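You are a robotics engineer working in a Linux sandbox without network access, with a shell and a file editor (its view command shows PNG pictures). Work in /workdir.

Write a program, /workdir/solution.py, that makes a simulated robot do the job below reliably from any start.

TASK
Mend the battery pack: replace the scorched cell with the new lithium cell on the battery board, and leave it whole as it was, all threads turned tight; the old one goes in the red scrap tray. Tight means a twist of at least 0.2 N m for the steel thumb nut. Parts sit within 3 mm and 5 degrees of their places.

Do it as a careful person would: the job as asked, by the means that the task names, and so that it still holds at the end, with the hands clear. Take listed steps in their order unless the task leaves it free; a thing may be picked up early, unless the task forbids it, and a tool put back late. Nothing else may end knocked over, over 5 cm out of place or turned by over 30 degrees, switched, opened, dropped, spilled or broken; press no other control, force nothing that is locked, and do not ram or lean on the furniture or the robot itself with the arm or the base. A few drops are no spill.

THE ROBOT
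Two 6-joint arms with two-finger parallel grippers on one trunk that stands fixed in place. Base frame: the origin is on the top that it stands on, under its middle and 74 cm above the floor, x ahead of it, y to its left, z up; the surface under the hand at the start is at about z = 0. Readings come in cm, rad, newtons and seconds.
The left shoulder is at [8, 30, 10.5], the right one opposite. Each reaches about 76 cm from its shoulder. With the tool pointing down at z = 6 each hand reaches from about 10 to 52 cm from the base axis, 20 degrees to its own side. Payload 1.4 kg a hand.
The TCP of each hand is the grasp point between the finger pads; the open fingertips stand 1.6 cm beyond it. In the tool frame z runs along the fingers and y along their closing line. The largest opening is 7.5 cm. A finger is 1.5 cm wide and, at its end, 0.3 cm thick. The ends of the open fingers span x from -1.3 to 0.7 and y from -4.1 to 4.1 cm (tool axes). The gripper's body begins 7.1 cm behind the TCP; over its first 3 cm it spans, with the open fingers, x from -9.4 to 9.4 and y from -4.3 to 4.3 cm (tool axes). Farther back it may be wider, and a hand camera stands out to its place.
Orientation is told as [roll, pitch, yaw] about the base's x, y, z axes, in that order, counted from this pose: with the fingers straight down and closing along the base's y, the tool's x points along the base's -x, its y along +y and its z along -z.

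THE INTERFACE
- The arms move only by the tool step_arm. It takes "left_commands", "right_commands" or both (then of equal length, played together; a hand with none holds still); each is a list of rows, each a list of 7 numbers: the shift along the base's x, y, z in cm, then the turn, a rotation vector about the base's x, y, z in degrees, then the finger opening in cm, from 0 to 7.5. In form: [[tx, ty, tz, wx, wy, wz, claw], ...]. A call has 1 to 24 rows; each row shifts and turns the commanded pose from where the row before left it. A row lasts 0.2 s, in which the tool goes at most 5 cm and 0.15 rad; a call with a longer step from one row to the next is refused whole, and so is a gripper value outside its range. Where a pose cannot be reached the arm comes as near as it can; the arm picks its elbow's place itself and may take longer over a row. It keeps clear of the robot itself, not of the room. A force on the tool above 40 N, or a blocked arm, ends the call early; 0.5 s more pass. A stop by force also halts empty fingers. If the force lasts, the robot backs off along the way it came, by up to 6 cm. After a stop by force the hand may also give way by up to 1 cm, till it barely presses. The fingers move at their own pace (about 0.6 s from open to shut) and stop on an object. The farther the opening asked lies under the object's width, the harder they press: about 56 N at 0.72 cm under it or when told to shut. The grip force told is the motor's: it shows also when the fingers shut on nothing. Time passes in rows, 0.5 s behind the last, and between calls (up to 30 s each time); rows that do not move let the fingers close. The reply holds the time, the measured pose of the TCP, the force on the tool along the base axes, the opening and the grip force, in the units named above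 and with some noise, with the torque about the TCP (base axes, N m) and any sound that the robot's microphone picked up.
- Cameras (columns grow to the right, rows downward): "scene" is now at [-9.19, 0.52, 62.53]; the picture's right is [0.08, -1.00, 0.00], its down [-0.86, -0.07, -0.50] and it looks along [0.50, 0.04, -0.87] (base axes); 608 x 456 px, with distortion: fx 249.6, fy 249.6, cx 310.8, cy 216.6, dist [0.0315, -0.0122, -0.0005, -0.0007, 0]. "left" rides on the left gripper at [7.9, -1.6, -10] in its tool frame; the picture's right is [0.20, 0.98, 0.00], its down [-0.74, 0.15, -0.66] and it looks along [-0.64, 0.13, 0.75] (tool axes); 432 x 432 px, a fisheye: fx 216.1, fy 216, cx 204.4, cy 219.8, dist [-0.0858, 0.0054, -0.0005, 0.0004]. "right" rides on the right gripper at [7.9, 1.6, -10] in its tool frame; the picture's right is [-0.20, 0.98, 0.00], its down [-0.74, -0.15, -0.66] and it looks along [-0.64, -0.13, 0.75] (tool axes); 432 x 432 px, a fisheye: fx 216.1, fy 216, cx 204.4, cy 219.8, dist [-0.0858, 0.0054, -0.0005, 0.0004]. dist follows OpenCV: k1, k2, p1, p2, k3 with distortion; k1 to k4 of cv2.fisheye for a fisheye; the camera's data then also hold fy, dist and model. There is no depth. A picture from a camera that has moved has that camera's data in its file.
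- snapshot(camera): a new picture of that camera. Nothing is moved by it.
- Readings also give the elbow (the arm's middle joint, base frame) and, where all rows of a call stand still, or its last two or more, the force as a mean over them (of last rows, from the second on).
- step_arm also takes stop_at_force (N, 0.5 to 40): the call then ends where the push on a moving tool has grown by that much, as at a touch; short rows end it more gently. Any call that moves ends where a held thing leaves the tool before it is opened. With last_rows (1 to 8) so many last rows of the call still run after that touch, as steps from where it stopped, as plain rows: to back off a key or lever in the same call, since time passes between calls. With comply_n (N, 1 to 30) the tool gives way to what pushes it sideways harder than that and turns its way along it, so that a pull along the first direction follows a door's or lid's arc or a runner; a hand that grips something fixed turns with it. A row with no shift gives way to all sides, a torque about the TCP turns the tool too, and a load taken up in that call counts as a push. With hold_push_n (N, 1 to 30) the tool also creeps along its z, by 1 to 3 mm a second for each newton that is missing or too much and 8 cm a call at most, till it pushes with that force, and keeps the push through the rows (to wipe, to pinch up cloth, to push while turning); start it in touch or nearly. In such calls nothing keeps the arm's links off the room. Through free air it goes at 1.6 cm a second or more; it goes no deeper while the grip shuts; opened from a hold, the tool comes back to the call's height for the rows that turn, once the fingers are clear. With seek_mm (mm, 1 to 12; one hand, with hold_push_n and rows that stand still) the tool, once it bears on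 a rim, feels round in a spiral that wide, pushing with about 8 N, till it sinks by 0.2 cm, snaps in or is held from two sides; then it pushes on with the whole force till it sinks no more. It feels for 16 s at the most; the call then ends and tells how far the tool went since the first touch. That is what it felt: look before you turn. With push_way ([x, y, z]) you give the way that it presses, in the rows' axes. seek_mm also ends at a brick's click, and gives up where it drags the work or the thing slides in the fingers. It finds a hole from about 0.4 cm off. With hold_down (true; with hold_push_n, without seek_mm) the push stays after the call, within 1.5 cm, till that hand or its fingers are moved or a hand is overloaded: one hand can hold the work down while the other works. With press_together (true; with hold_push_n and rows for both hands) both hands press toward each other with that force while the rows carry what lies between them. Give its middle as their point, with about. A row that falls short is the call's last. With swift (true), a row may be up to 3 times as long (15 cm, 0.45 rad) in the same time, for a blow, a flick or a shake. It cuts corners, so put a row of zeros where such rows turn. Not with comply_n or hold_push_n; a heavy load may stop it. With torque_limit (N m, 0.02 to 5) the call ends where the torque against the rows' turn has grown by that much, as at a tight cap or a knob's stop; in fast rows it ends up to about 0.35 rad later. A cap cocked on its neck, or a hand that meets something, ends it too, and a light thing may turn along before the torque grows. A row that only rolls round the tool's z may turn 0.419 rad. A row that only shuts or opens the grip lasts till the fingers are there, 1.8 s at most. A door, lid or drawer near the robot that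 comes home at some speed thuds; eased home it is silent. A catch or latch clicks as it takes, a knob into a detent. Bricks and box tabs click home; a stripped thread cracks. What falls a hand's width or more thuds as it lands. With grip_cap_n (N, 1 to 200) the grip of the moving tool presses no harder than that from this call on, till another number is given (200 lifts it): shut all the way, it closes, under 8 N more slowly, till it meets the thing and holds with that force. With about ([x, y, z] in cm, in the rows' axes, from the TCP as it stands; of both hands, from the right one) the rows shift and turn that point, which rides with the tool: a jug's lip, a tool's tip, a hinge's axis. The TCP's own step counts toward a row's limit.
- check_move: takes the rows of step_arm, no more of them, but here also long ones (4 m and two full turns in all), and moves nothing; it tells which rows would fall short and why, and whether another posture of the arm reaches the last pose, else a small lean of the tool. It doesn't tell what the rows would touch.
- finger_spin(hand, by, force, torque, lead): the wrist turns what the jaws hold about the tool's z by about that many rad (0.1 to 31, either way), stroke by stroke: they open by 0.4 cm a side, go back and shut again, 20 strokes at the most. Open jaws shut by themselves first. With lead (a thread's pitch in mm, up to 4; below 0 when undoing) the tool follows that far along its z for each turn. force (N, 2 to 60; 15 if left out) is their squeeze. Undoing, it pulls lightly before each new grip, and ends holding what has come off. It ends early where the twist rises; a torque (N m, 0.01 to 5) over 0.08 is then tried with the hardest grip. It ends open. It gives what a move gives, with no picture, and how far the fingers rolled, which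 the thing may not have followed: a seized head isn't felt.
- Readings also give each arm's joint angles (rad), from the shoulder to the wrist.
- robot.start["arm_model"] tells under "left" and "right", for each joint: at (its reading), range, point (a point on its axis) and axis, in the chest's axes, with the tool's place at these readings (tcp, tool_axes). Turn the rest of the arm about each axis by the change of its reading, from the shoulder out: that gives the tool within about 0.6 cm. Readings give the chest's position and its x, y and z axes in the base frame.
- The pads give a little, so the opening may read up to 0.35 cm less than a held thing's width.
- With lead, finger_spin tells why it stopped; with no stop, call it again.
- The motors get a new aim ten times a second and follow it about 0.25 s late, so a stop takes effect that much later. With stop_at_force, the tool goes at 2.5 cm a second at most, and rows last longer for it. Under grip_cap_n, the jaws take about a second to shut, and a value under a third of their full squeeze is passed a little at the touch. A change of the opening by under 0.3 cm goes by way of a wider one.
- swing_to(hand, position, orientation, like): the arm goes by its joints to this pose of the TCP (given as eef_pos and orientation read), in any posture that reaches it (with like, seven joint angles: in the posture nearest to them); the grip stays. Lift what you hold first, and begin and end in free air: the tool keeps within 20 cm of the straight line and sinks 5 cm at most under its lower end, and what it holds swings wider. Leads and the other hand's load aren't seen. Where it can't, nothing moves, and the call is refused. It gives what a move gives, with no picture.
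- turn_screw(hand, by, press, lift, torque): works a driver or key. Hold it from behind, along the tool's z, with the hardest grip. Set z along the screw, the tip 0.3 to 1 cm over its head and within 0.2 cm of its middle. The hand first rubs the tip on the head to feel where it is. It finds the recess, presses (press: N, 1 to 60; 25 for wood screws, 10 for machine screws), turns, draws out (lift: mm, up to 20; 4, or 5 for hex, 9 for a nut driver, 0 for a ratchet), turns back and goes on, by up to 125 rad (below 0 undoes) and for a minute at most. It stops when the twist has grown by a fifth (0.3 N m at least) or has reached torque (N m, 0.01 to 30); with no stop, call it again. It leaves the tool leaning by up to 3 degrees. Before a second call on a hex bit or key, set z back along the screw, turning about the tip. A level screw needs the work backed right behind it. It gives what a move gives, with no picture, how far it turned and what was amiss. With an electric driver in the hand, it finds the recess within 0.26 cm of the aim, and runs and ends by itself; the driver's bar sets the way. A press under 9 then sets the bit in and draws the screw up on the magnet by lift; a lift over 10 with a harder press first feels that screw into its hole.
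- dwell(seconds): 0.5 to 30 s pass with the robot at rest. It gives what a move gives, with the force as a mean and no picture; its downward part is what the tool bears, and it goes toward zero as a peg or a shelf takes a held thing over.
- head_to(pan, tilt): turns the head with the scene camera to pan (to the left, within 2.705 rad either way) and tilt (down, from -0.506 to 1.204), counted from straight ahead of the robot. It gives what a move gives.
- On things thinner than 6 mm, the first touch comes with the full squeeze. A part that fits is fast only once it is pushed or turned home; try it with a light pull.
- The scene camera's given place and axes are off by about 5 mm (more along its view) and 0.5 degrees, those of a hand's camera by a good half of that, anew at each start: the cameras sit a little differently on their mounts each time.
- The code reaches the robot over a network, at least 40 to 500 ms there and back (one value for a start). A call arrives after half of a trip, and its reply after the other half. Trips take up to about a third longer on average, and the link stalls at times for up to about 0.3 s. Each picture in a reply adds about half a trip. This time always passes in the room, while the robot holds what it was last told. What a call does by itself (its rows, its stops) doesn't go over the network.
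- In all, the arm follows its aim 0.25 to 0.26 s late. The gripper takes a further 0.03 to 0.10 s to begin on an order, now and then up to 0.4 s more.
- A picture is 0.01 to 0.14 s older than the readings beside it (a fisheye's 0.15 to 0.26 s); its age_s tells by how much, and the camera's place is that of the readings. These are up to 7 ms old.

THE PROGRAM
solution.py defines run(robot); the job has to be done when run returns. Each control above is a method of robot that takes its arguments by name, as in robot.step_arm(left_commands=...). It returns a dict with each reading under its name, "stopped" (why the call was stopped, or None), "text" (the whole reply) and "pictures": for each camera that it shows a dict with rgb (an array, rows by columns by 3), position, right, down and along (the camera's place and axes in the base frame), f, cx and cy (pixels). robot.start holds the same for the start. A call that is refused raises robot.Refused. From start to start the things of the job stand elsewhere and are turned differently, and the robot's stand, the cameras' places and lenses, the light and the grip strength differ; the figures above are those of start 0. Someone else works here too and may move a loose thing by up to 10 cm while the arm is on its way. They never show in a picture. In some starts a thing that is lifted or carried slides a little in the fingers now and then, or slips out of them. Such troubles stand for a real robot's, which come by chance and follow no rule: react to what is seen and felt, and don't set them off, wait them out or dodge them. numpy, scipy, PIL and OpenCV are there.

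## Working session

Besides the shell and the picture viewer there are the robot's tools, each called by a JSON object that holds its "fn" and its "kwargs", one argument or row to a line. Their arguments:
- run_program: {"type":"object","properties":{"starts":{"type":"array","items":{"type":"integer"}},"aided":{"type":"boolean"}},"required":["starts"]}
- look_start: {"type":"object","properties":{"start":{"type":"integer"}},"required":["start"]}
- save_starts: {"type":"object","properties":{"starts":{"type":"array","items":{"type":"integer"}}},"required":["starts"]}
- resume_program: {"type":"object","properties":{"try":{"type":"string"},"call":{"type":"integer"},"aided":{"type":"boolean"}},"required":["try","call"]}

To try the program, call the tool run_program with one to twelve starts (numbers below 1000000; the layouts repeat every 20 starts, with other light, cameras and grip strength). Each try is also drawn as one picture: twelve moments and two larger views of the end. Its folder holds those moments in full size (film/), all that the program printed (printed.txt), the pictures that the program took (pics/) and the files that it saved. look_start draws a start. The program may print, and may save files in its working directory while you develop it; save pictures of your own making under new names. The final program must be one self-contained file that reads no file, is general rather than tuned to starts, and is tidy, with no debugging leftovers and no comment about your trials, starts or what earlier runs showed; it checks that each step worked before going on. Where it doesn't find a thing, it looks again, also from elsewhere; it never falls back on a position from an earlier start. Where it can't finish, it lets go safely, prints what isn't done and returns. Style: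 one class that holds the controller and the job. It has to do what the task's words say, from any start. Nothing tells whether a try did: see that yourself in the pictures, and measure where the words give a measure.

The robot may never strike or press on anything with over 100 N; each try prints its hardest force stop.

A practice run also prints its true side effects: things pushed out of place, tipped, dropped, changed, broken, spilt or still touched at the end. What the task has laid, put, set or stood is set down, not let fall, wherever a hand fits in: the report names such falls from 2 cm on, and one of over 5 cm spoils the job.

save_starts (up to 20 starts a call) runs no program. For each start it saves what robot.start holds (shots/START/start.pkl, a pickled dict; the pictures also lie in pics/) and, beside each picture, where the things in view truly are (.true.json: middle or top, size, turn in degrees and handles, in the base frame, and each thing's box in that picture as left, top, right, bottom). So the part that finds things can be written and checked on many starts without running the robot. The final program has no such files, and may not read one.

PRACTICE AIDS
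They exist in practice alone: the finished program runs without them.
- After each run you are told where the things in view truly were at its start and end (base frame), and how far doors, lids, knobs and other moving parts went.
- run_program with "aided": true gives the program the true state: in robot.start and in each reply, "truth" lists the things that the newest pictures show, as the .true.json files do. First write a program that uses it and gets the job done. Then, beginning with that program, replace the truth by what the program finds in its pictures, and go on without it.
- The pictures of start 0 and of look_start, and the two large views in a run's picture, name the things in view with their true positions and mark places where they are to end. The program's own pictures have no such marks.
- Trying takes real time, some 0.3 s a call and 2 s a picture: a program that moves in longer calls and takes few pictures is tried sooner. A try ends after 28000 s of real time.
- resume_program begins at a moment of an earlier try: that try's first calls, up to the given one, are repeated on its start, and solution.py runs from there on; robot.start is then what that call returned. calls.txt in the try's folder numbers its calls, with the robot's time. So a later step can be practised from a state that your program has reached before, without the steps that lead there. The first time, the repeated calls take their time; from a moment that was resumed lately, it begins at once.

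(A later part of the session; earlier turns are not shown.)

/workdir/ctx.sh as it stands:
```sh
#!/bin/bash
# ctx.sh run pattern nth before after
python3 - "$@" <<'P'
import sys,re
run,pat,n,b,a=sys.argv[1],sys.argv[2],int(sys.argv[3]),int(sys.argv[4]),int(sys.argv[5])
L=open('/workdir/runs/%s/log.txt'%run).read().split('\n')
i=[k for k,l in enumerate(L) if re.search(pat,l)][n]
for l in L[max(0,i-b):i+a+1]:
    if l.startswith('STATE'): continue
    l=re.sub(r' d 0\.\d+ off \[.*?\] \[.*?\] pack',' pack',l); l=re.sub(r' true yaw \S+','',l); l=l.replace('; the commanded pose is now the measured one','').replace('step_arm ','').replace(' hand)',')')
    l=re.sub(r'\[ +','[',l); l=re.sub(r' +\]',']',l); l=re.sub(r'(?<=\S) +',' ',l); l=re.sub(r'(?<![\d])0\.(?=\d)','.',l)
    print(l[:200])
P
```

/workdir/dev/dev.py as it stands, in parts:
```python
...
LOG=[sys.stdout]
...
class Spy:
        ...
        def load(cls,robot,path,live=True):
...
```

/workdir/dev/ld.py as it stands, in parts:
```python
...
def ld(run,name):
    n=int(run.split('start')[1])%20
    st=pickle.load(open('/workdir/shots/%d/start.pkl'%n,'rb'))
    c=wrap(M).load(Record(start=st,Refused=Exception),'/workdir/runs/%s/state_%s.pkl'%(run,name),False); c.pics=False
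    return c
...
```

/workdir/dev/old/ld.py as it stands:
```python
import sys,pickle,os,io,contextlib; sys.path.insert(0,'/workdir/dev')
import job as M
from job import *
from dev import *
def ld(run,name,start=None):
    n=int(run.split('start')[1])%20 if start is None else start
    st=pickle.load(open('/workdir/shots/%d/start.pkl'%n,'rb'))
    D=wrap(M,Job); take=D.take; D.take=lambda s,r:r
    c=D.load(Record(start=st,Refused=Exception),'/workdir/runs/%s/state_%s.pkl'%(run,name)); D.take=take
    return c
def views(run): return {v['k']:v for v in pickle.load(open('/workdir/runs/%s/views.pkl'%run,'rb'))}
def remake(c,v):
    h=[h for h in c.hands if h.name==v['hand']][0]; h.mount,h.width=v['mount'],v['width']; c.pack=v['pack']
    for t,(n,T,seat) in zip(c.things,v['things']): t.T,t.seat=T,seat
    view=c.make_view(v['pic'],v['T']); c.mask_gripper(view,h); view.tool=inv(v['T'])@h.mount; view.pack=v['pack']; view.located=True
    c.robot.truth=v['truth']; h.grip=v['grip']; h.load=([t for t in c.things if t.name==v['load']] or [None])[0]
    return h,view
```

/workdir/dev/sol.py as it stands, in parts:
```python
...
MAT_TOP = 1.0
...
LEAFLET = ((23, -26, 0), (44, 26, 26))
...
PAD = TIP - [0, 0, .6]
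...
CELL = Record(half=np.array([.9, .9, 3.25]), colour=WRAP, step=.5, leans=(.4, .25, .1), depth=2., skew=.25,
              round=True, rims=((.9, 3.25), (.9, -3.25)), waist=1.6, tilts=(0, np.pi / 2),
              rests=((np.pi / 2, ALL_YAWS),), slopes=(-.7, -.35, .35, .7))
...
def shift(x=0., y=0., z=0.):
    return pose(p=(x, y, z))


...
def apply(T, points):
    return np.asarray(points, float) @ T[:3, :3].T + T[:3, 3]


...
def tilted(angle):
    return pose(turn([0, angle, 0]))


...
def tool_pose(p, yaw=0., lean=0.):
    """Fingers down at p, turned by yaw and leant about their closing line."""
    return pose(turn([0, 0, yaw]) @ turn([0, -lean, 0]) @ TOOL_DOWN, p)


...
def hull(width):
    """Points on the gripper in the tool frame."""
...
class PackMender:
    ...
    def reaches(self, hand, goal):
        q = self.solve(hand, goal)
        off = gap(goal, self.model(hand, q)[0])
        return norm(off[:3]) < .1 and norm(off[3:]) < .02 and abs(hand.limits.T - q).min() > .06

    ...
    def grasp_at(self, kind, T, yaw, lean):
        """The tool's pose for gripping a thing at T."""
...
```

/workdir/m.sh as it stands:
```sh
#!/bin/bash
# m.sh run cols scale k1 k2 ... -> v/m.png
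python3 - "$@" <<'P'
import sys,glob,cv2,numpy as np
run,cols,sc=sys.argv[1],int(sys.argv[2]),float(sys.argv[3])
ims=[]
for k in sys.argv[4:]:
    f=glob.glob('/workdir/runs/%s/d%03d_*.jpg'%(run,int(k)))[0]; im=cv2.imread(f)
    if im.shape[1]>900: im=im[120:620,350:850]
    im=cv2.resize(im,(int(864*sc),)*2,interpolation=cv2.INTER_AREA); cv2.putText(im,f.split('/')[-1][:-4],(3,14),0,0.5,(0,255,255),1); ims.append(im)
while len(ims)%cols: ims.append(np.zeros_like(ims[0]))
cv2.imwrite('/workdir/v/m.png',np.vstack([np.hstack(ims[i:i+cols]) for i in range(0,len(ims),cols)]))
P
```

View /workdir/v/m.png

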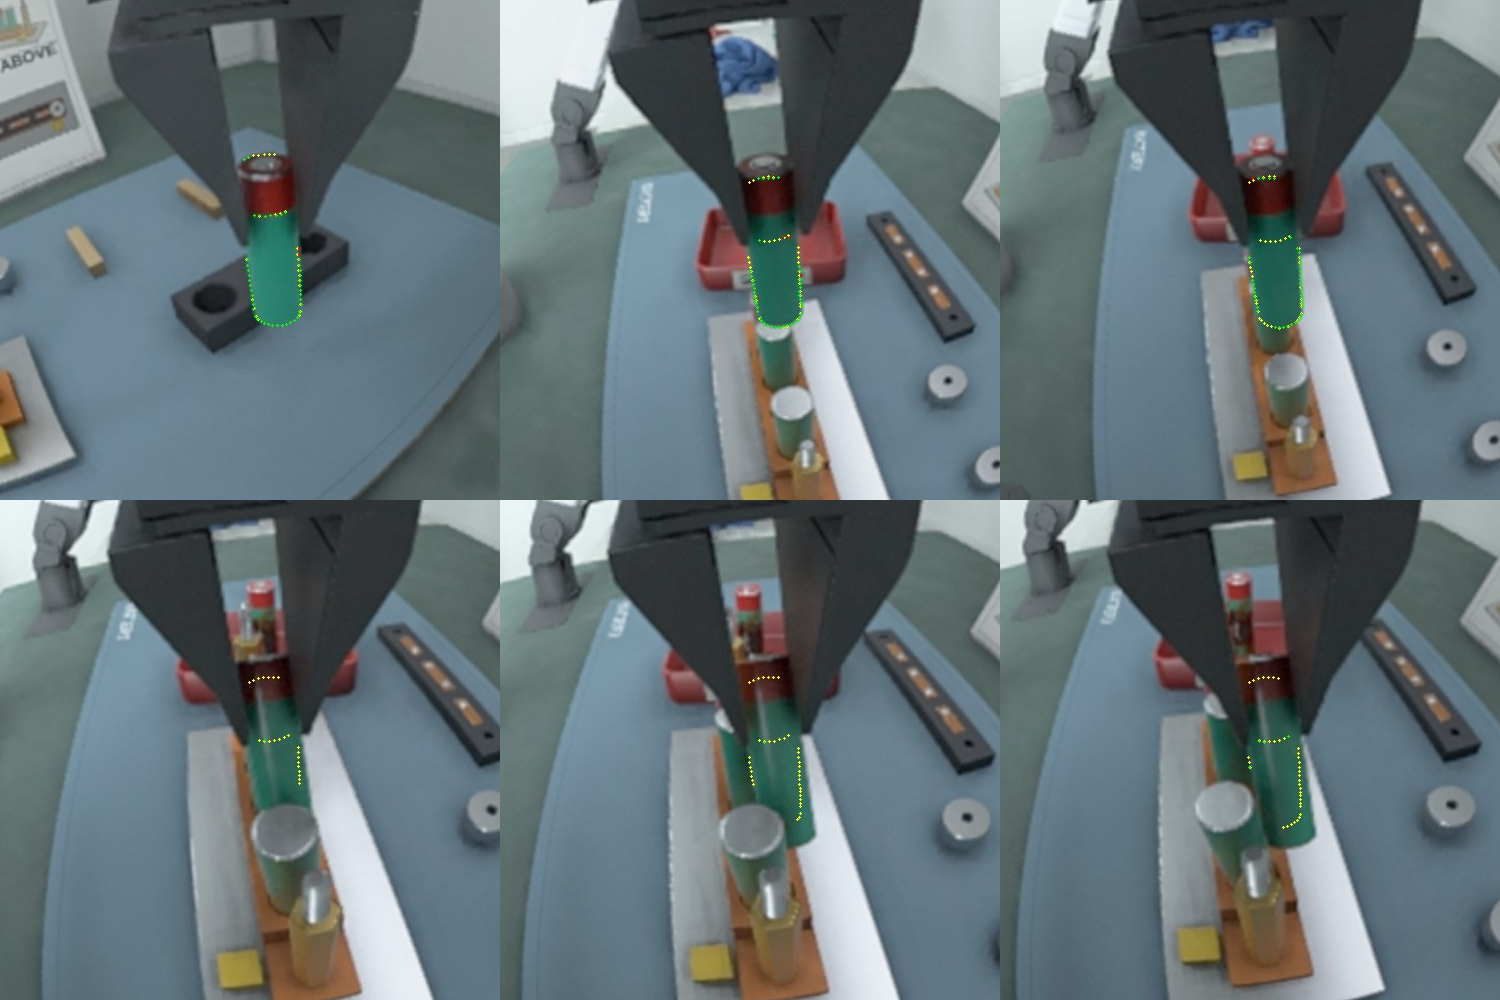

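```bash
cd /workdir; ./ctx.sh 029_start106 'look 306' 0 0 75 > /tmp/a.txt; cut -c1-170 /tmp/a.txt | head -48; ./m.sh 029_start106 3 .58 306 308 310 311 313 315
```

```text
 look 306 l 299 .7 136/261 pack [-.51 .16] 4.2 TCP [12.72 .88 14.61] tilt [-.4 24.2] yaw -98.0 w 4.18 # 795 t 1449.6
   find 307 still_there new cell True [(67, .74), (68, .76)] [12.26 -1.06 1.9] tilt [9.8 56.4] yaw 101.9 
 look 308 l 232 .7 169/258 pack [-.7 0.] 5.1 TCP [12.34 1.1 6.19] tilt [4.3 21.5] yaw -100.0 w 4.18 # 797 t 1452.2
   find 309 still_there new cell True [(67, .74), (65, .72)] [12.25 -1.09 1.9] tilt [9.5 56.5] FLIP yaw 96.2 
   trim [.57 -.33 -.12] -> [-.45 .34 -.19 0.] in 4
 look 310 l 180 .72 145/215 pack [-.49 .12] 4.3 TCP [12.89 .65 2.92] tilt [2.4 23.] yaw -100.1 w 1.71 # 804 t 1462.2
 look 311 l 217 .72 158/236 pack [-.65 .15] 4.9 TCP [12.97 .79 5.46] tilt [2.8 22.6] yaw -100.0 w 1.7 # 807 t 1467.0
   hold 312 new cell True [(30, .79), (32, .84), (18, .42), (7, .15)] d [0. 0. 0.] [0. 0. 0.] [12.59 -1.05 4.44] tilt [12. 56.] yaw 136.7 
SET new cell [10.5 6. 1.9] tilt [2.1 57.3] yaw 89.2
 look 313 l 154 .6 124/224 pack [-.77 .1] 5.2 TCP [9.94 8.18 4.23] tilt [-.8 22.2] yaw -90.0 w 1.7 # 811 t 1473.0
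   hold 314 new cell True [(33, .87), (36, .97), (37, .97), (5, .11)] d [0. 0. 0.] [0. 0. 0.] [9.87 6.31 3.19] tilt [2.1 57.3] yaw 133.5 
 look 315 l 262 .78 117/188 pack [-.53 .16] 4.3 TCP [10.46 5.96 14.41] tilt [-17. 10.4] yaw -30.1 w 7.5 # 818 t 1485.3
 look 316 r 94 .99 35/36 nopack pack [-.53 .16] 4.3 TCP [10.63 6.37 14.7] tilt [-22.3 -21.5] yaw 45.1 w 7.51 # 822 t 1493.9
   find 318 examine new cell True [(77, .86), (83, .92), (76, .84), (84, .93), (82, .91), (82, .91)] [10.72 5.88 1.9] tilt [1. 57.3] yaw 79.6 
SOUGHT new cell [10.72 5.88 1.9] tilt [1. 57.3] yaw 79.6 in 14
PICK new cell left lean .40 yaw -91 [10.72 5.88 1.9] tilt [1. 57.3] yaw 79.6
 look 319 l 318 .69 163/298 pack [-.51 .2] 4.4 TCP [10.96 8.05 14.43] tilt [-.5 22.6] yaw -91.0 w 4.27 # 826 t 1504.7
   find 320 still_there new cell True [(60, .67), (60, .67)] [10.64 6.04 1.9] tilt [2. 57.3] yaw 62.5 
 look 321 l 188 .6 115/231 pack [-.61 .21] 5.0 TCP [10.73 8.14 6.21] tilt [1. 22.1] yaw -91.9 w 4.27 # 828 t 1507.2
   find 322 still_there new cell True [(73, .81), (72, .8)] [10.64 6.04 1.9] tilt [.7 57.3] yaw 56.5 
   trim [.23 .1 -.12] -> [.07 -.06 -.11 0.] in 4
 look 323 l 141 .57 115/221 pack [-.74 .19] 5.1 TCP [10.62 8.42 3.04] tilt [.2 21.7] yaw -90.9 w 1.72 # 835 t 1516.6
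 look 324 l 178 .58 144/260 pack [-.86 .1] 5.4 TCP [10.27 8.55 5.78] tilt [.7 21.] yaw -90.7 w 1.66 # 838 t 1521.5
   hold 325 new cell True [(29, .85), (32, 1.0), (31, .94), (5, .12)] d [0. 0. 0.] [0. 0. 0.] [10.24 6.08 4.6] tilt [1.5 57.3] yaw 132.4 
SET new cell [10.5 6. 1.9] tilt [15.6 55.1] yaw 68.6
 look 326 l 123 .56 76/168 pack [-.79 .22] 5.0 TCP [10.83 8.47 5.07] tilt [5.2 20.9] yaw -105.2 w 1.66 # 842 t 1527.3
   hold 327 new cell True [(25, .76), (28, .85), (25, .76), (4, .09)] d [0. 0. 0.] [0. 0. 0.] [10.2 6.07 3.92] tilt [15.8 55.1] yaw 9.3 
 look 328 l 260 .8 115/180 pack [-.54 .19] 4.3 TCP [10.58 5.9 14.31] tilt [-16.9 9.8] yaw -30.0 w 7.51 # 849 t 1540.3
 look 329 r 97 1.0 38/38 nopack pack [-.54 .19] 4.3 TCP [10.65 6.45 14.36] tilt [-21.7 -21.2] yaw 44.7 w 7.51 # 853 t 1548.8
   find 331 examine new cell True [(61, .69), (74, .82), (61, .69), (74, .82), (62, .7), (74, .82)] [10.73 5.84 1.9] tilt [15.7 55.1] yaw 42.9 
SOUGHT new cell [10.73 5.84 1.9] tilt [15.7 55.1] yaw 42.9 in 15
PICK new cell left lean .40 yaw -106 [10.73 5.84 1.9] tilt [15.7 55.1] yaw 42.9
 look 332 l 274 .67 149/283 pack [-.51 .13] 4.2 TCP [11.41 7.95 14.39] tilt [3.3 22.8] yaw -104.7 w 4.2 # 857 t 1560.1
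   find 333 still_there new cell True [(72, .8), (73, .81)] [10.74 5.94 1.9] tilt [15.8 55.1] FLIP yaw -27.5 
 look 334 l 149 .62 66/151 nopack pack [-.51 .13] 4.2 TCP [11.49 7.94 5.77] tilt [6.6 21.2] yaw -106.4 w 4.2 # 859 t 1562.6
   find 335 still_there new cell True [(75, .83), (73, .81)] [10.69 5.87 1.9] tilt [15.6 55.1] FLIP yaw -18.4 
   trim [.08 .06 -.28] -> [.04 -.01 -.19 0.] in 1
 look 336 l 123 .66 84/145 pack [-.78 .21] 4.6 TCP [11.29 8.2 3.1] tilt [5.8 21.6] yaw -105.5 w 1.72 # 863 t 1568.2
 look 337 l 156 .61 102/197 pack [-.57 .17] 4.7 TCP [11.06 8.19 6.06] tilt [6.8 21.3] yaw -105.6 w 1.71 # 866 t 1572.7
   hold 338 new cell True [(30, .86), (29, .88), (30, .88), (9, .2)] d [0. 0. 0.] [0. 0. 0.] [10.38 5.85 4.86] tilt [15.9 55.] FLIP yaw 163.9 
SET new cell [-0. 33. 1.9] tilt [-14.3 55.5] yaw 126.6
 look 339 l 112 1.0 20/20 nopack pack [-.57 .17] 4.7 TCP [-1.27 34.65 5.24] tilt [-5. 22.8] yaw -74.8 w 1.72 # 869 t 1580.1
   hold 340 new cell True [(19, .53), (18, .5), (21, .57), (11, .24)] d [0. 0. 0.] [0. 0. 0.] [-.66 32.27 4.08] tilt [-14.5 55.4] FLIP yaw -130.3 
 look 341 l 60 .95 0/0 LOST pack [-.57 .17] 4.7 TCP [.34 33.09 14.64] tilt [-20.2 -5.] yaw 14.9 w 7.51 # 876 t 1593.8
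 look 342 l 228 .97 73/79 pack [-.52 .15] 4.9 TCP [.13 32.75 14.16] tilt [-9.6 17.6] yaw -60.1 w 7.51 # 879 t 1598.5
   find 344 examine new cell True [(45, .61), (40, .51), (43, .51), (41, .46), (23, .28), (34, .56)] [-.26 33.19 3.1] tilt [-17.1 51.4] FLIP yaw -116.3 
SOUGHT new cell [-.26 33.19 3.1] tilt [-17.1 51.4] FLIP yaw -116.3 in 11
PICK new cell left lean -.60 yaw 108 [-.26 33.19 3.1] tilt [-17.1 51.4] FLIP yaw -116.3
```

View /workdir/runs/029_start106/film.png

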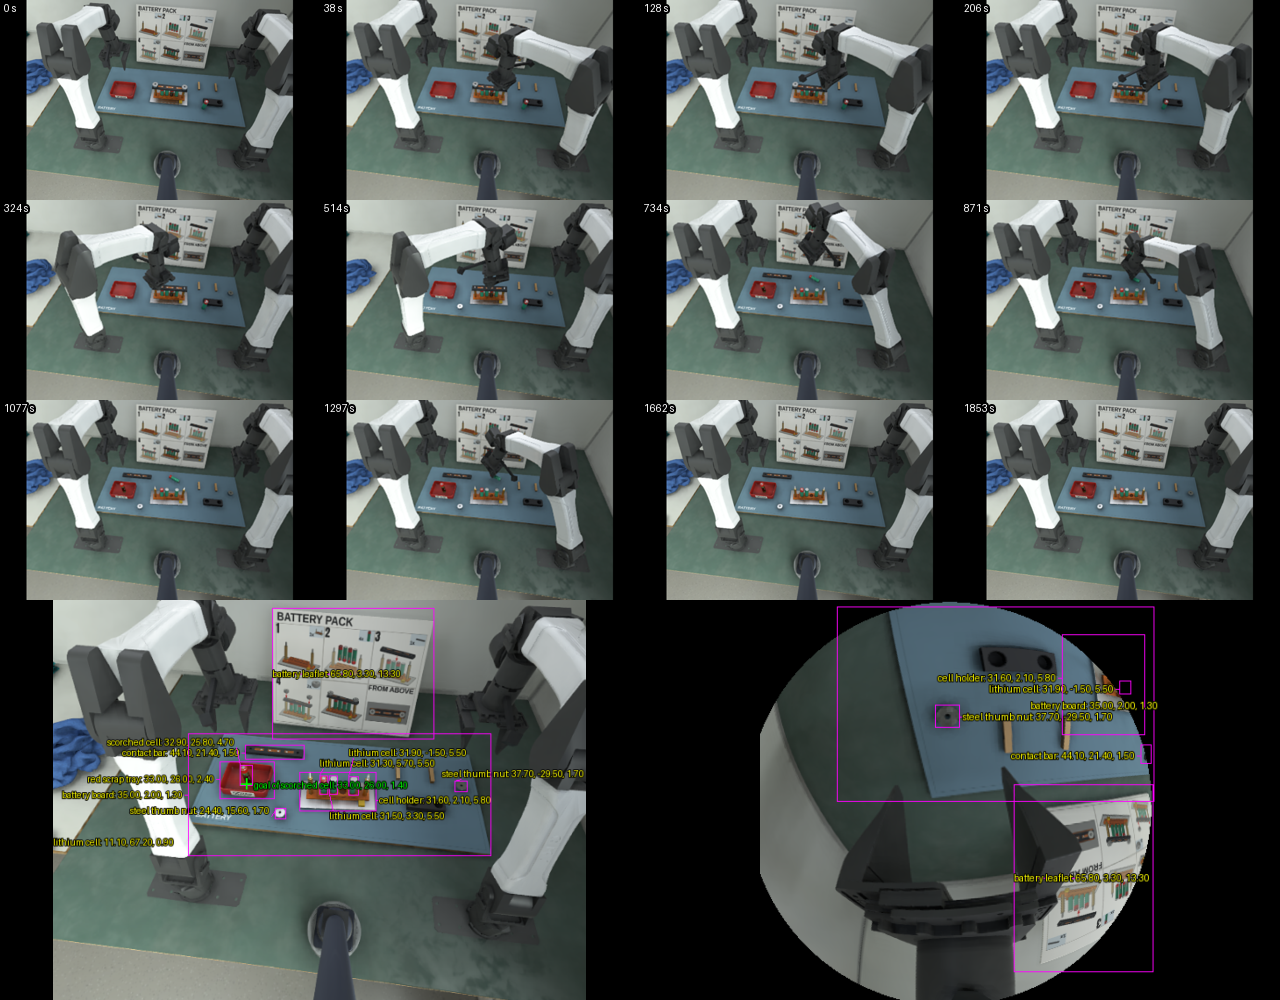

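```bash
cd /workdir; cut -c1-170 /tmp/a.txt | sed -n 49,66p; ./m.sh 029_start106 3 .58 339 341 344 345 347 349
```

```text
 look 345 l 201 .9 111/132 pack [-.61 .07] 4.1 TCP [-.76 35.16 14.39] tilt [-10.6 30.9] yaw 107.8 w 4.16 # 883 t 1609.2
   find 346 still_there new cell True [(69, .81), (64, .8)] [-.23 33.06 2.91] tilt [-13. 52.6] FLIP yaw -120.8 
 look 347 l 105 .98 43/44 nopack pack [-.61 .07] 4.1 TCP [-.71 34.91 6.6] tilt [-8.5 31.5] yaw 104.3 w 4.16 # 885 t 1611.7
   find 348 still_there new cell True [(66, .82), (64, .81)] [-.3 33.05 2.91] tilt [-12.2 52.8] FLIP yaw -121.8 
   trim [.07 .03 .02] -> [.07 .03 .02 0.] in 0
 look 349 l 55 1.0 0/0 nopack pack [-.61 .07] 4.1 TCP [-.78 34.89 3.36] tilt [-7.5 31.6] yaw 103.0 w 1.74 # 888 t 1616.1
 look 350 l 102 .99 35/36 nopack pack [-.61 .07] 4.1 TCP [-.39 35.17 6.7] tilt [-8.1 31.] yaw 103.0 w 1.71 # 891 t 1620.4
   hold 351 new cell True [(26, .49), (41, .75), (42, .76), (36, .67)] d [-.15 .04 .15] [-.1 3.1 .4] [.01 33.36 6.03] tilt [-11.2 52.1] FLIP yaw -117.3 
SET new cell [0. 33. 1.9] tilt [15.2 55.2] yaw 70.8
 look 352 l 53 1.0 0/0 nopack pack [-.61 .07] 4.1 TCP [-.42 34.03 5.2] tilt [-12.2 17.3] yaw 75.6 w 1.71 # 894 t 1625.4
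   hold 353 new cell True [(39, .71), (39, .71), (37, .69), (35, .58)] d [0. 0. 0.] [0. 0. 0.] [-.47 32.48 3.97] tilt [15. 55.3] FLIP yaw -149.2 
 look 354 l 63 1.0 0/0 LOST pack [-.61 .07] 4.1 TCP [.21 33.01 14.61] tilt [-20. -4.9] yaw 14.9 w 7.49 # 901 t 1637.6
 look 355 l 220 .96 65/74 pack [-.47 .11] 4.9 TCP [.05 33.05 13.97] tilt [-9.2 17.2] yaw -60.0 w 7.49 # 904 t 1642.3
   find 357 examine new cell False [(9, .12), (1, .01)]
 look 358 l 381 .79 215/316 pack [-.44 .19] 4.0 TCP [-.65 -1.12 14.09] tilt [-14.2 14.] yaw -45.0 w 7.49 # 908 t 1648.5
 look 359 r 334 .76 219/315 pack [-.39 .15] 4.5 TCP [-.08 -.8 14.19] tilt [-14. -13.9] yaw 45.1 w 7.51 # 912 t 1656.6
   find 361 examine new cell False [(5, .1), (8, .15)]
   find 363 spot new cell False []
```

View /workdir/v/m.png

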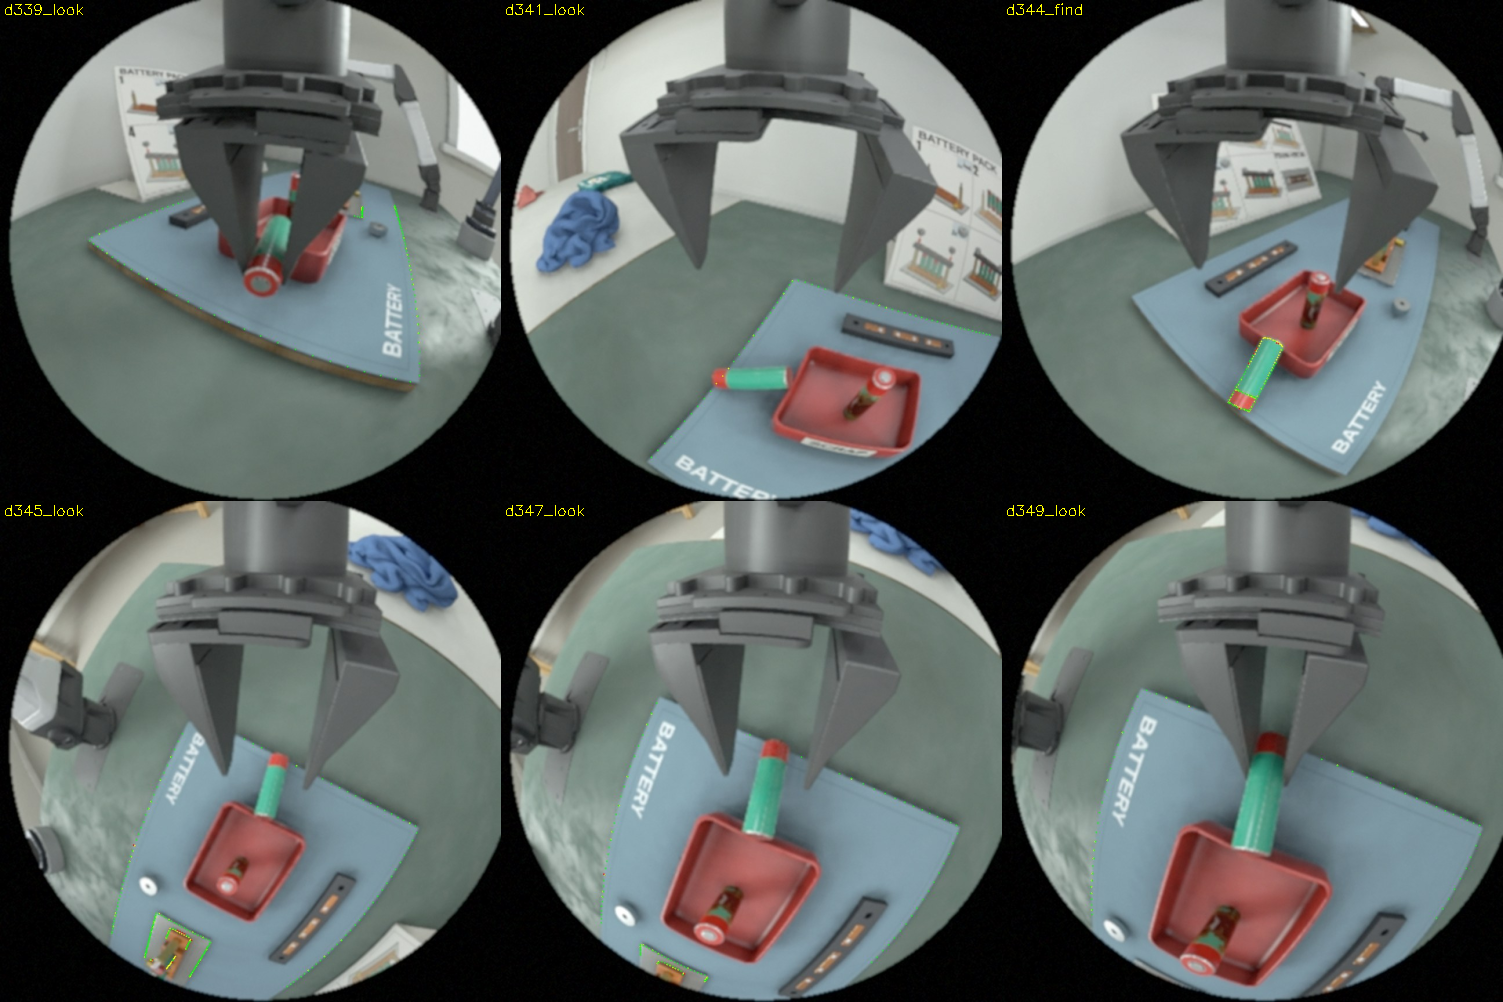

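```bash
cd /workdir/dev; cat ld.py; cat t68.py | head -30; ls ../runs/029_start106/*.pkl; python3 - <<'P'
import pickle
s=pickle.load(open('/workdir/shots/0/start.pkl','rb'))
import numpy as np
np.set_printoptions(suppress=True,precision=2)
m=s['arm_model']['right']
for k in ('at','range','point','axis'): print(k,np.array(m[k]).tolist())
P
```

```text
import sys,pickle,os; sys.path.insert(0,'/workdir/dev')
import sol as M
from sol import *
from dev import *
def ld(run,name):
    n=int(run.split('start')[1])%20
    st=pickle.load(open('/workdir/shots/%d/start.pkl'%n,'rb'))
    c=wrap(M).load(Record(start=st,Refused=Exception),'/workdir/runs/%s/state_%s.pkl'%(run,name),False); c.pics=False
    return c
def views(run): return {v['k']:v for v in pickle.load(open('/workdir/runs/%s/views.pkl'%run,'rb'))}
def remake(c,v):
    c.pack=v['pack']; c.robot.truth=v['truth']
    for t,(n,T,seat) in zip(c.things,v['things']): t.T,t.seat,t.name=T,seat,n
    view=c.make_view(v['pic'],v['T']); view.located=True
    if v['hand'] is None: return None,view
    h=[h for h in c.hands if h.name==v['hand']][0]; h.mount,h.width,h.q=v['mount'],v['width'],v['q']
    c.mask_gripper(view,h); view.tool=inv(v['T'])@h.mount
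    h.grip=v['grip']; h.load=([t for t in c.things if t.name==v['load']] or [None])[0]
    return h,view
from t25 import *
LOG[0]=open(os.devnull,'w')
for run in ('028_start61','028_start52','028_start58','028_start60'):
    c=ld(run,'take_off_contactbar'); print(run,c.board[:3,3])
    for h in c.hands:
        h.q=h.zero.copy()
        for dz,dy in ((0,0),(-4.5,0),(-4.5,7)):
            G=tool_pose(apply(inv(c.board),np.add(MEETING,[0,dy*h.side,dz])),-h.side*np.pi/2,np.pi/2)
            q=c.solve(h,G); print('  ',h.name,c.reaches(h,G),q,gap(G,c.model(h,q)[0]),gap(c.model(h,q)[0],inv(c.board)@c.chain(h,q)[0]))
    print(h.limits.T)
../runs/029_start106/moves.pkl
../runs/029_start106/state_find_scorched.pkl
../runs/029_start106/state_insert_newcell.pkl
../runs/029_start106/state_scrap.pkl
../runs/029_start106/state_t1.pkl
../runs/029_start106/state_t2.pkl
../runs/029_start106/state_t3.pkl
../runs/029_start106/state_t4.pkl
../runs/029_start106/state_t5.pkl
../runs/029_start106/state_t6.pkl
../runs/029_start106/state_take_off_contactbar.pkl
../runs/029_start106/state_take_off_leftnut.pkl
../runs/029_start106/state_take_off_rightnut.pkl
../runs/029_start106/state_warm_up.pkl
../runs/029_start106/state_withdraw.pkl
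../runs/029_start106/views.pkl
at [0.00942, 0.44192, 0.0, 1.28509, 1.42611, 1.55806, 0.01518]
range [[-2.58309, 3.01942], [-1.53589, 2.05949], [0.0, 0.0], [0.03491, 3.05433], [-1.53589, 1.53589], [0.03491, 3.10669], [-2.05949, 2.05949]]
point [[6.0, -30.0, -4.09], [8.0, -29.98, 0.0], [8.0, -29.98, 0.0], [19.29, -29.87, 23.87], [44.42, -29.63, 25.99], [48.29, -29.6, 18.54], [44.3, -29.59, 15.06]]
axis [[0.0, 0.0, 1.0], [-0.0094, 1.0, 0.0], [0.0, 0.0, 0.0], [-0.0094, 1.0, 0.0], [-0.0094, 1.0, 0.0], [-0.9999, -0.0094, 0.0113], [-0.0114, 0.0126, -0.9999]]
```

```bash
cd /workdir/dev; cat > t70.py <<'P'
from ld import *
LOG[0]=open(os.devnull,'w')
c=ld('029_start106','scrap'); h=c.hands[1]
c.solids=lambda *but:[(np.eye(4),LEAFLET)]
c.passes=lambda *a:True; c.make_way=lambda h:None
base=apply(inv(c.board),h.points[0]); print(base)
leans=np.arange(-1.3,1.31,.1)
def rng(ok): 
    l=leans[ok]; return '%4.1f..%3.1f'%(l.min(),l.max()) if len(l) else '   --    '
def clear(T,w):
    P=hull(w); return (apply(T,P)[:,2]-MAT_TOP)[P[:,2]<-1].min()>.5
print('clearance only, lying', rng(np.array([clear(c.grasp_at(CELL,shift(0,0,1.9)@tilted(np.pi/2),0,l),4.2) for l in leans])))
print('clearance only, upright', rng(np.array([clear(tool_pose([0,0,5.85],0,l)@shift(*-PAD),4.2) for l in leans])))
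for name,z in (('lying',1.9),('upright',5.85)):
    print(name,'rows r, cols yaw-bearing')
    yaws=np.radians([0,30,60,75,90,105,120,150,180]); print('   ',*['%9.0f'%np.degrees(y) for y in yaws])
    for r in (16,20,24,28,32,36,40,44):
        b=.4; p=np.r_[base[:2]+r*np.array([np.cos(b),np.sin(b)]),z]
        print('%3d'%r,*[rng(np.array([c.reaches(h,T) and c.reaches(h,shift(z=3)@T) for T in [tool_pose(p,b+y,l)@shift(*-PAD) for l in leans]])) for y in yaws],flush=True)
P
time python3 t70.py
```

```text
[-25.9  -32.01   6.41]
clearance only, lying -0.6..0.7
clearance only, upright -1.0..1.0
lying rows r, cols yaw-bearing
            0        30        60        75        90       105       120       150       180
 16 -0.7..0.8 -0.7..1.1 -0.9..0.9 -1.1..0.7 -1.3..0.6 -1.3..0.3 -1.3..0.1 -1.3..-0.4    --    
 20 -0.6..0.9 -0.6..1.1 -0.8..1.0 -1.0..0.8 -1.2..0.6 -1.3..0.4 -1.3..0.1 -1.3..-0.6    --    
 24 -0.5..0.9 -0.5..1.1 -0.7..1.2 -0.9..0.9 -1.2..0.7 -1.3..0.4 -1.3..0.1    --        --    
 28 -0.4..1.0 -0.4..1.2 -0.6..1.3 -0.9..1.0 -1.1..0.7 -1.3..0.4 -1.3..0.1    --        --    
 32 -0.3..1.1 -0.3..1.3 -0.5..1.3 -0.8..1.1 -1.1..0.8 -1.3..0.5 -1.3..0.1    --        --    
 36 -0.2..1.3 -0.2..1.3 -0.4..1.3 -0.6..1.2 -1.0..0.8 -1.3..0.5 -1.3..0.1    --        --    
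 40 -0.1..1.3 -0.1..1.3 -0.3..1.3 -0.5..1.2 -0.9..0.9 -1.3..0.5 -1.3..0.0    --        --    
 44  0.0..1.3  0.0..1.3 -0.1..1.3 -0.3..1.3 -0.8..0.8 -1.3..0.4 -1.3..0.0    --        --    
upright rows r, cols yaw-bearing
            0        30        60        75        90       105       120       150       180
 16 -0.4..0.9 -0.4..1.1 -0.6..0.9 -0.8..0.7 -1.0..0.6 -1.3..0.3 -1.3..0.1 -1.3..-0.4    --    
 20 -0.4..1.0 -0.4..1.3 -0.6..1.0 -0.7..0.8 -1.0..0.6 -1.3..0.4 -1.3..0.1 -1.3..-0.6    --    
 24 -0.3..1.1 -0.3..1.2 -0.5..1.2 -0.7..0.9 -1.0..0.7 -1.3..0.4 -1.3..0.1    --        --    
 28 -0.2..1.1 -0.3..1.3 -0.4..1.3 -0.6..1.0 -1.0..0.7 -1.3..0.4 -1.3..0.1    --        --    
 32 -0.1..1.2 -0.2..1.3 -0.3..1.3 -0.6..1.1 -0.9..0.8 -1.3..0.5 -1.3..0.1    --        --    
 36 -0.1..1.3 -0.1..1.3 -0.2..1.3 -0.4..1.2 -0.8..0.8 -1.3..0.4 -1.3..0.1    --        --    
 40  0.0..1.3  0.0..1.3 -0.1..1.3 -0.2..1.2 -0.7..0.7 -1.3..0.3 -1.3..0.0    --        --    
 44  0.1..1.3  0.1..1.3  0.1..1.3  0.0..1.2 -0.4..0.4 -1.3..0.1 -1.3..0.0    --        --    
real	0m10.812s
user	0m10.927s
sys	0m0.040s
```

```bash
cd /workdir/dev; cat t56.py; cat t25.py | head -30; cat slips.py; ls ../runs | sed 's/_start.*//' | uniq -c | tail -14
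```

```text
from t38 import *
import re,collections
P=M.PackMender; ims=[]; S=[]
for run in sys.argv[1:]:
    run='026_start'+run; c=prep(run); V=views(run); L=open('/workdir/runs/%s/log.txt'%run).read()
    holds={int(m[1])-1:m for m in re.finditer(r'hold (\d+) ([a-z ]+) (True|False) (.*?) d (\[.*?\] \[.*?\])',L)}
    for k,v in V.items():
        if v['hand'] is None or not v['located']: continue
        if k in holds and 'nut' in holds[k][2]:
            h,view=remake(c,v); c.fits=[]; c.carry=lambda h:None; g=h.grip; r=P.check_hold(c,h,view); d=gap(h.grip,g)
            if h.grip is not g or not r: print(run[-2:],k,r,[round(f.share,2) for f in c.fits],d[:3],np.degrees(d[3:]).round(1),'old',holds[k][4],holds[k][5])
        elif v['load'] is None:
            h,view=remake(c,v); t=c.old
            if t.seat is not None and c.bar.seat is None and norm(view.tool[:2,3]-t.T[:2,3])<2 and view.tool[2,3]>10:
                for u in c.cells:
                    def o(eye):
                        rows=c.thing_outline(u,u.T,eye); rows[:,9]=0; return rows
                    f=c.align(view,lambda x:[view.T@u.T@nudge(x)],[o],[.08]*3+[.01]*3,(3,2,1.5)); S.append((u.T[1,3].round(),f.share))
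for y in (4,1,-1,-4): print(y,np.round(sorted(s for a,s in S if a==y),2))
from ld import *
import time,sys
KEY={'new cell':'lithium cell','scorched cell':'scorched','scrap tray':'red scrap','contact bar':'contact bar'}
def prep(run):
    c=ld(run,'find_scorched')
    for t in c.things: t.colour=t.kind.colour
    c.old.colour=ANY
    return c
def test(run,every=4,only=None):
    c=prep(run); V=views(run); res=[]
    for i,(k,v) in enumerate(V.items()):
        if v['hand'] is not None and (i%every or not v['located']): continue
        h,view=remake(c,v)
        for t in c.things:
            if only and only not in t.name: continue
            if t.seat is not None or (h is not None and h.load is t) : continue
            if t.kind is TRAY and v['hand'] is not None and i%(every*3): continue
            key=KEY.get(t.name,'nut')
            ts=[x for x in v['truth'] if key in x['name']]
            ps=[np.array(x['centre'])-v['H'] for x in ts]
            others=[o.T[:3,3] for o in c.things if o is not t and o.kind is t.kind and o.T is not None]
            ps=[(p,x) for p,x in zip(ps,ts) if all(norm(p-o)>1.2 for o in others)]
            old=t.T; t0=time.time()
            for hh in c.hands:
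                if hh is not h: hh.load=None
            T=c.spot(view,t,.35 if t.kind is NUT else .575); r=T is not None; dt=time.time()-t0
            if r: t.T=T
            if r:
                e=min([norm(t.T[:3,3]-p) for p,x in ps]+[99])
                out='OK' if e<(1.2 if t.kind is NUT else .6) else 'WRONG'
import sys,re,pickle,glob,numpy as np
np.set_printoptions(suppress=True,precision=1,linewidth=200)
for d in sorted(glob.glob('/workdir/runs/%s_start*'%sys.argv[1])):
    L=open(d+'/log.txt').read().split('\n'); mv=pickle.load(open(d+'/moves.pkl','rb'))
    calls=open(d+'/calls.txt').read().split('\n')
    for i,l in enumerate(L):
        if l.startswith('TROUBLE') and 'slipped' in l:
            n=int(re.search(r'# (\d+)',l).group(1)); print(d[-7:],l[8:].replace('RuntimeError','').replace(' slipped out of the fingers',''))
            for x in L[max(0,i-4):i]:
                if x.startswith(' look'): print('     look',re.search(r'TCP (\[.*?\])',x).group(1),re.search(r' w .*',x).group(0))
                elif x.startswith('   #'): print('    ',x[:150])
                elif x.startswith('   hold'): print('    ',re.sub(r'  +',' ',x)[:95])
      6 016
     12 017
      1 018
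      1 019
      1 020
      1 021
      1 022
      4 023
     12 024
      6 025
     12 026
     12 027
     12 028
     12 029
```

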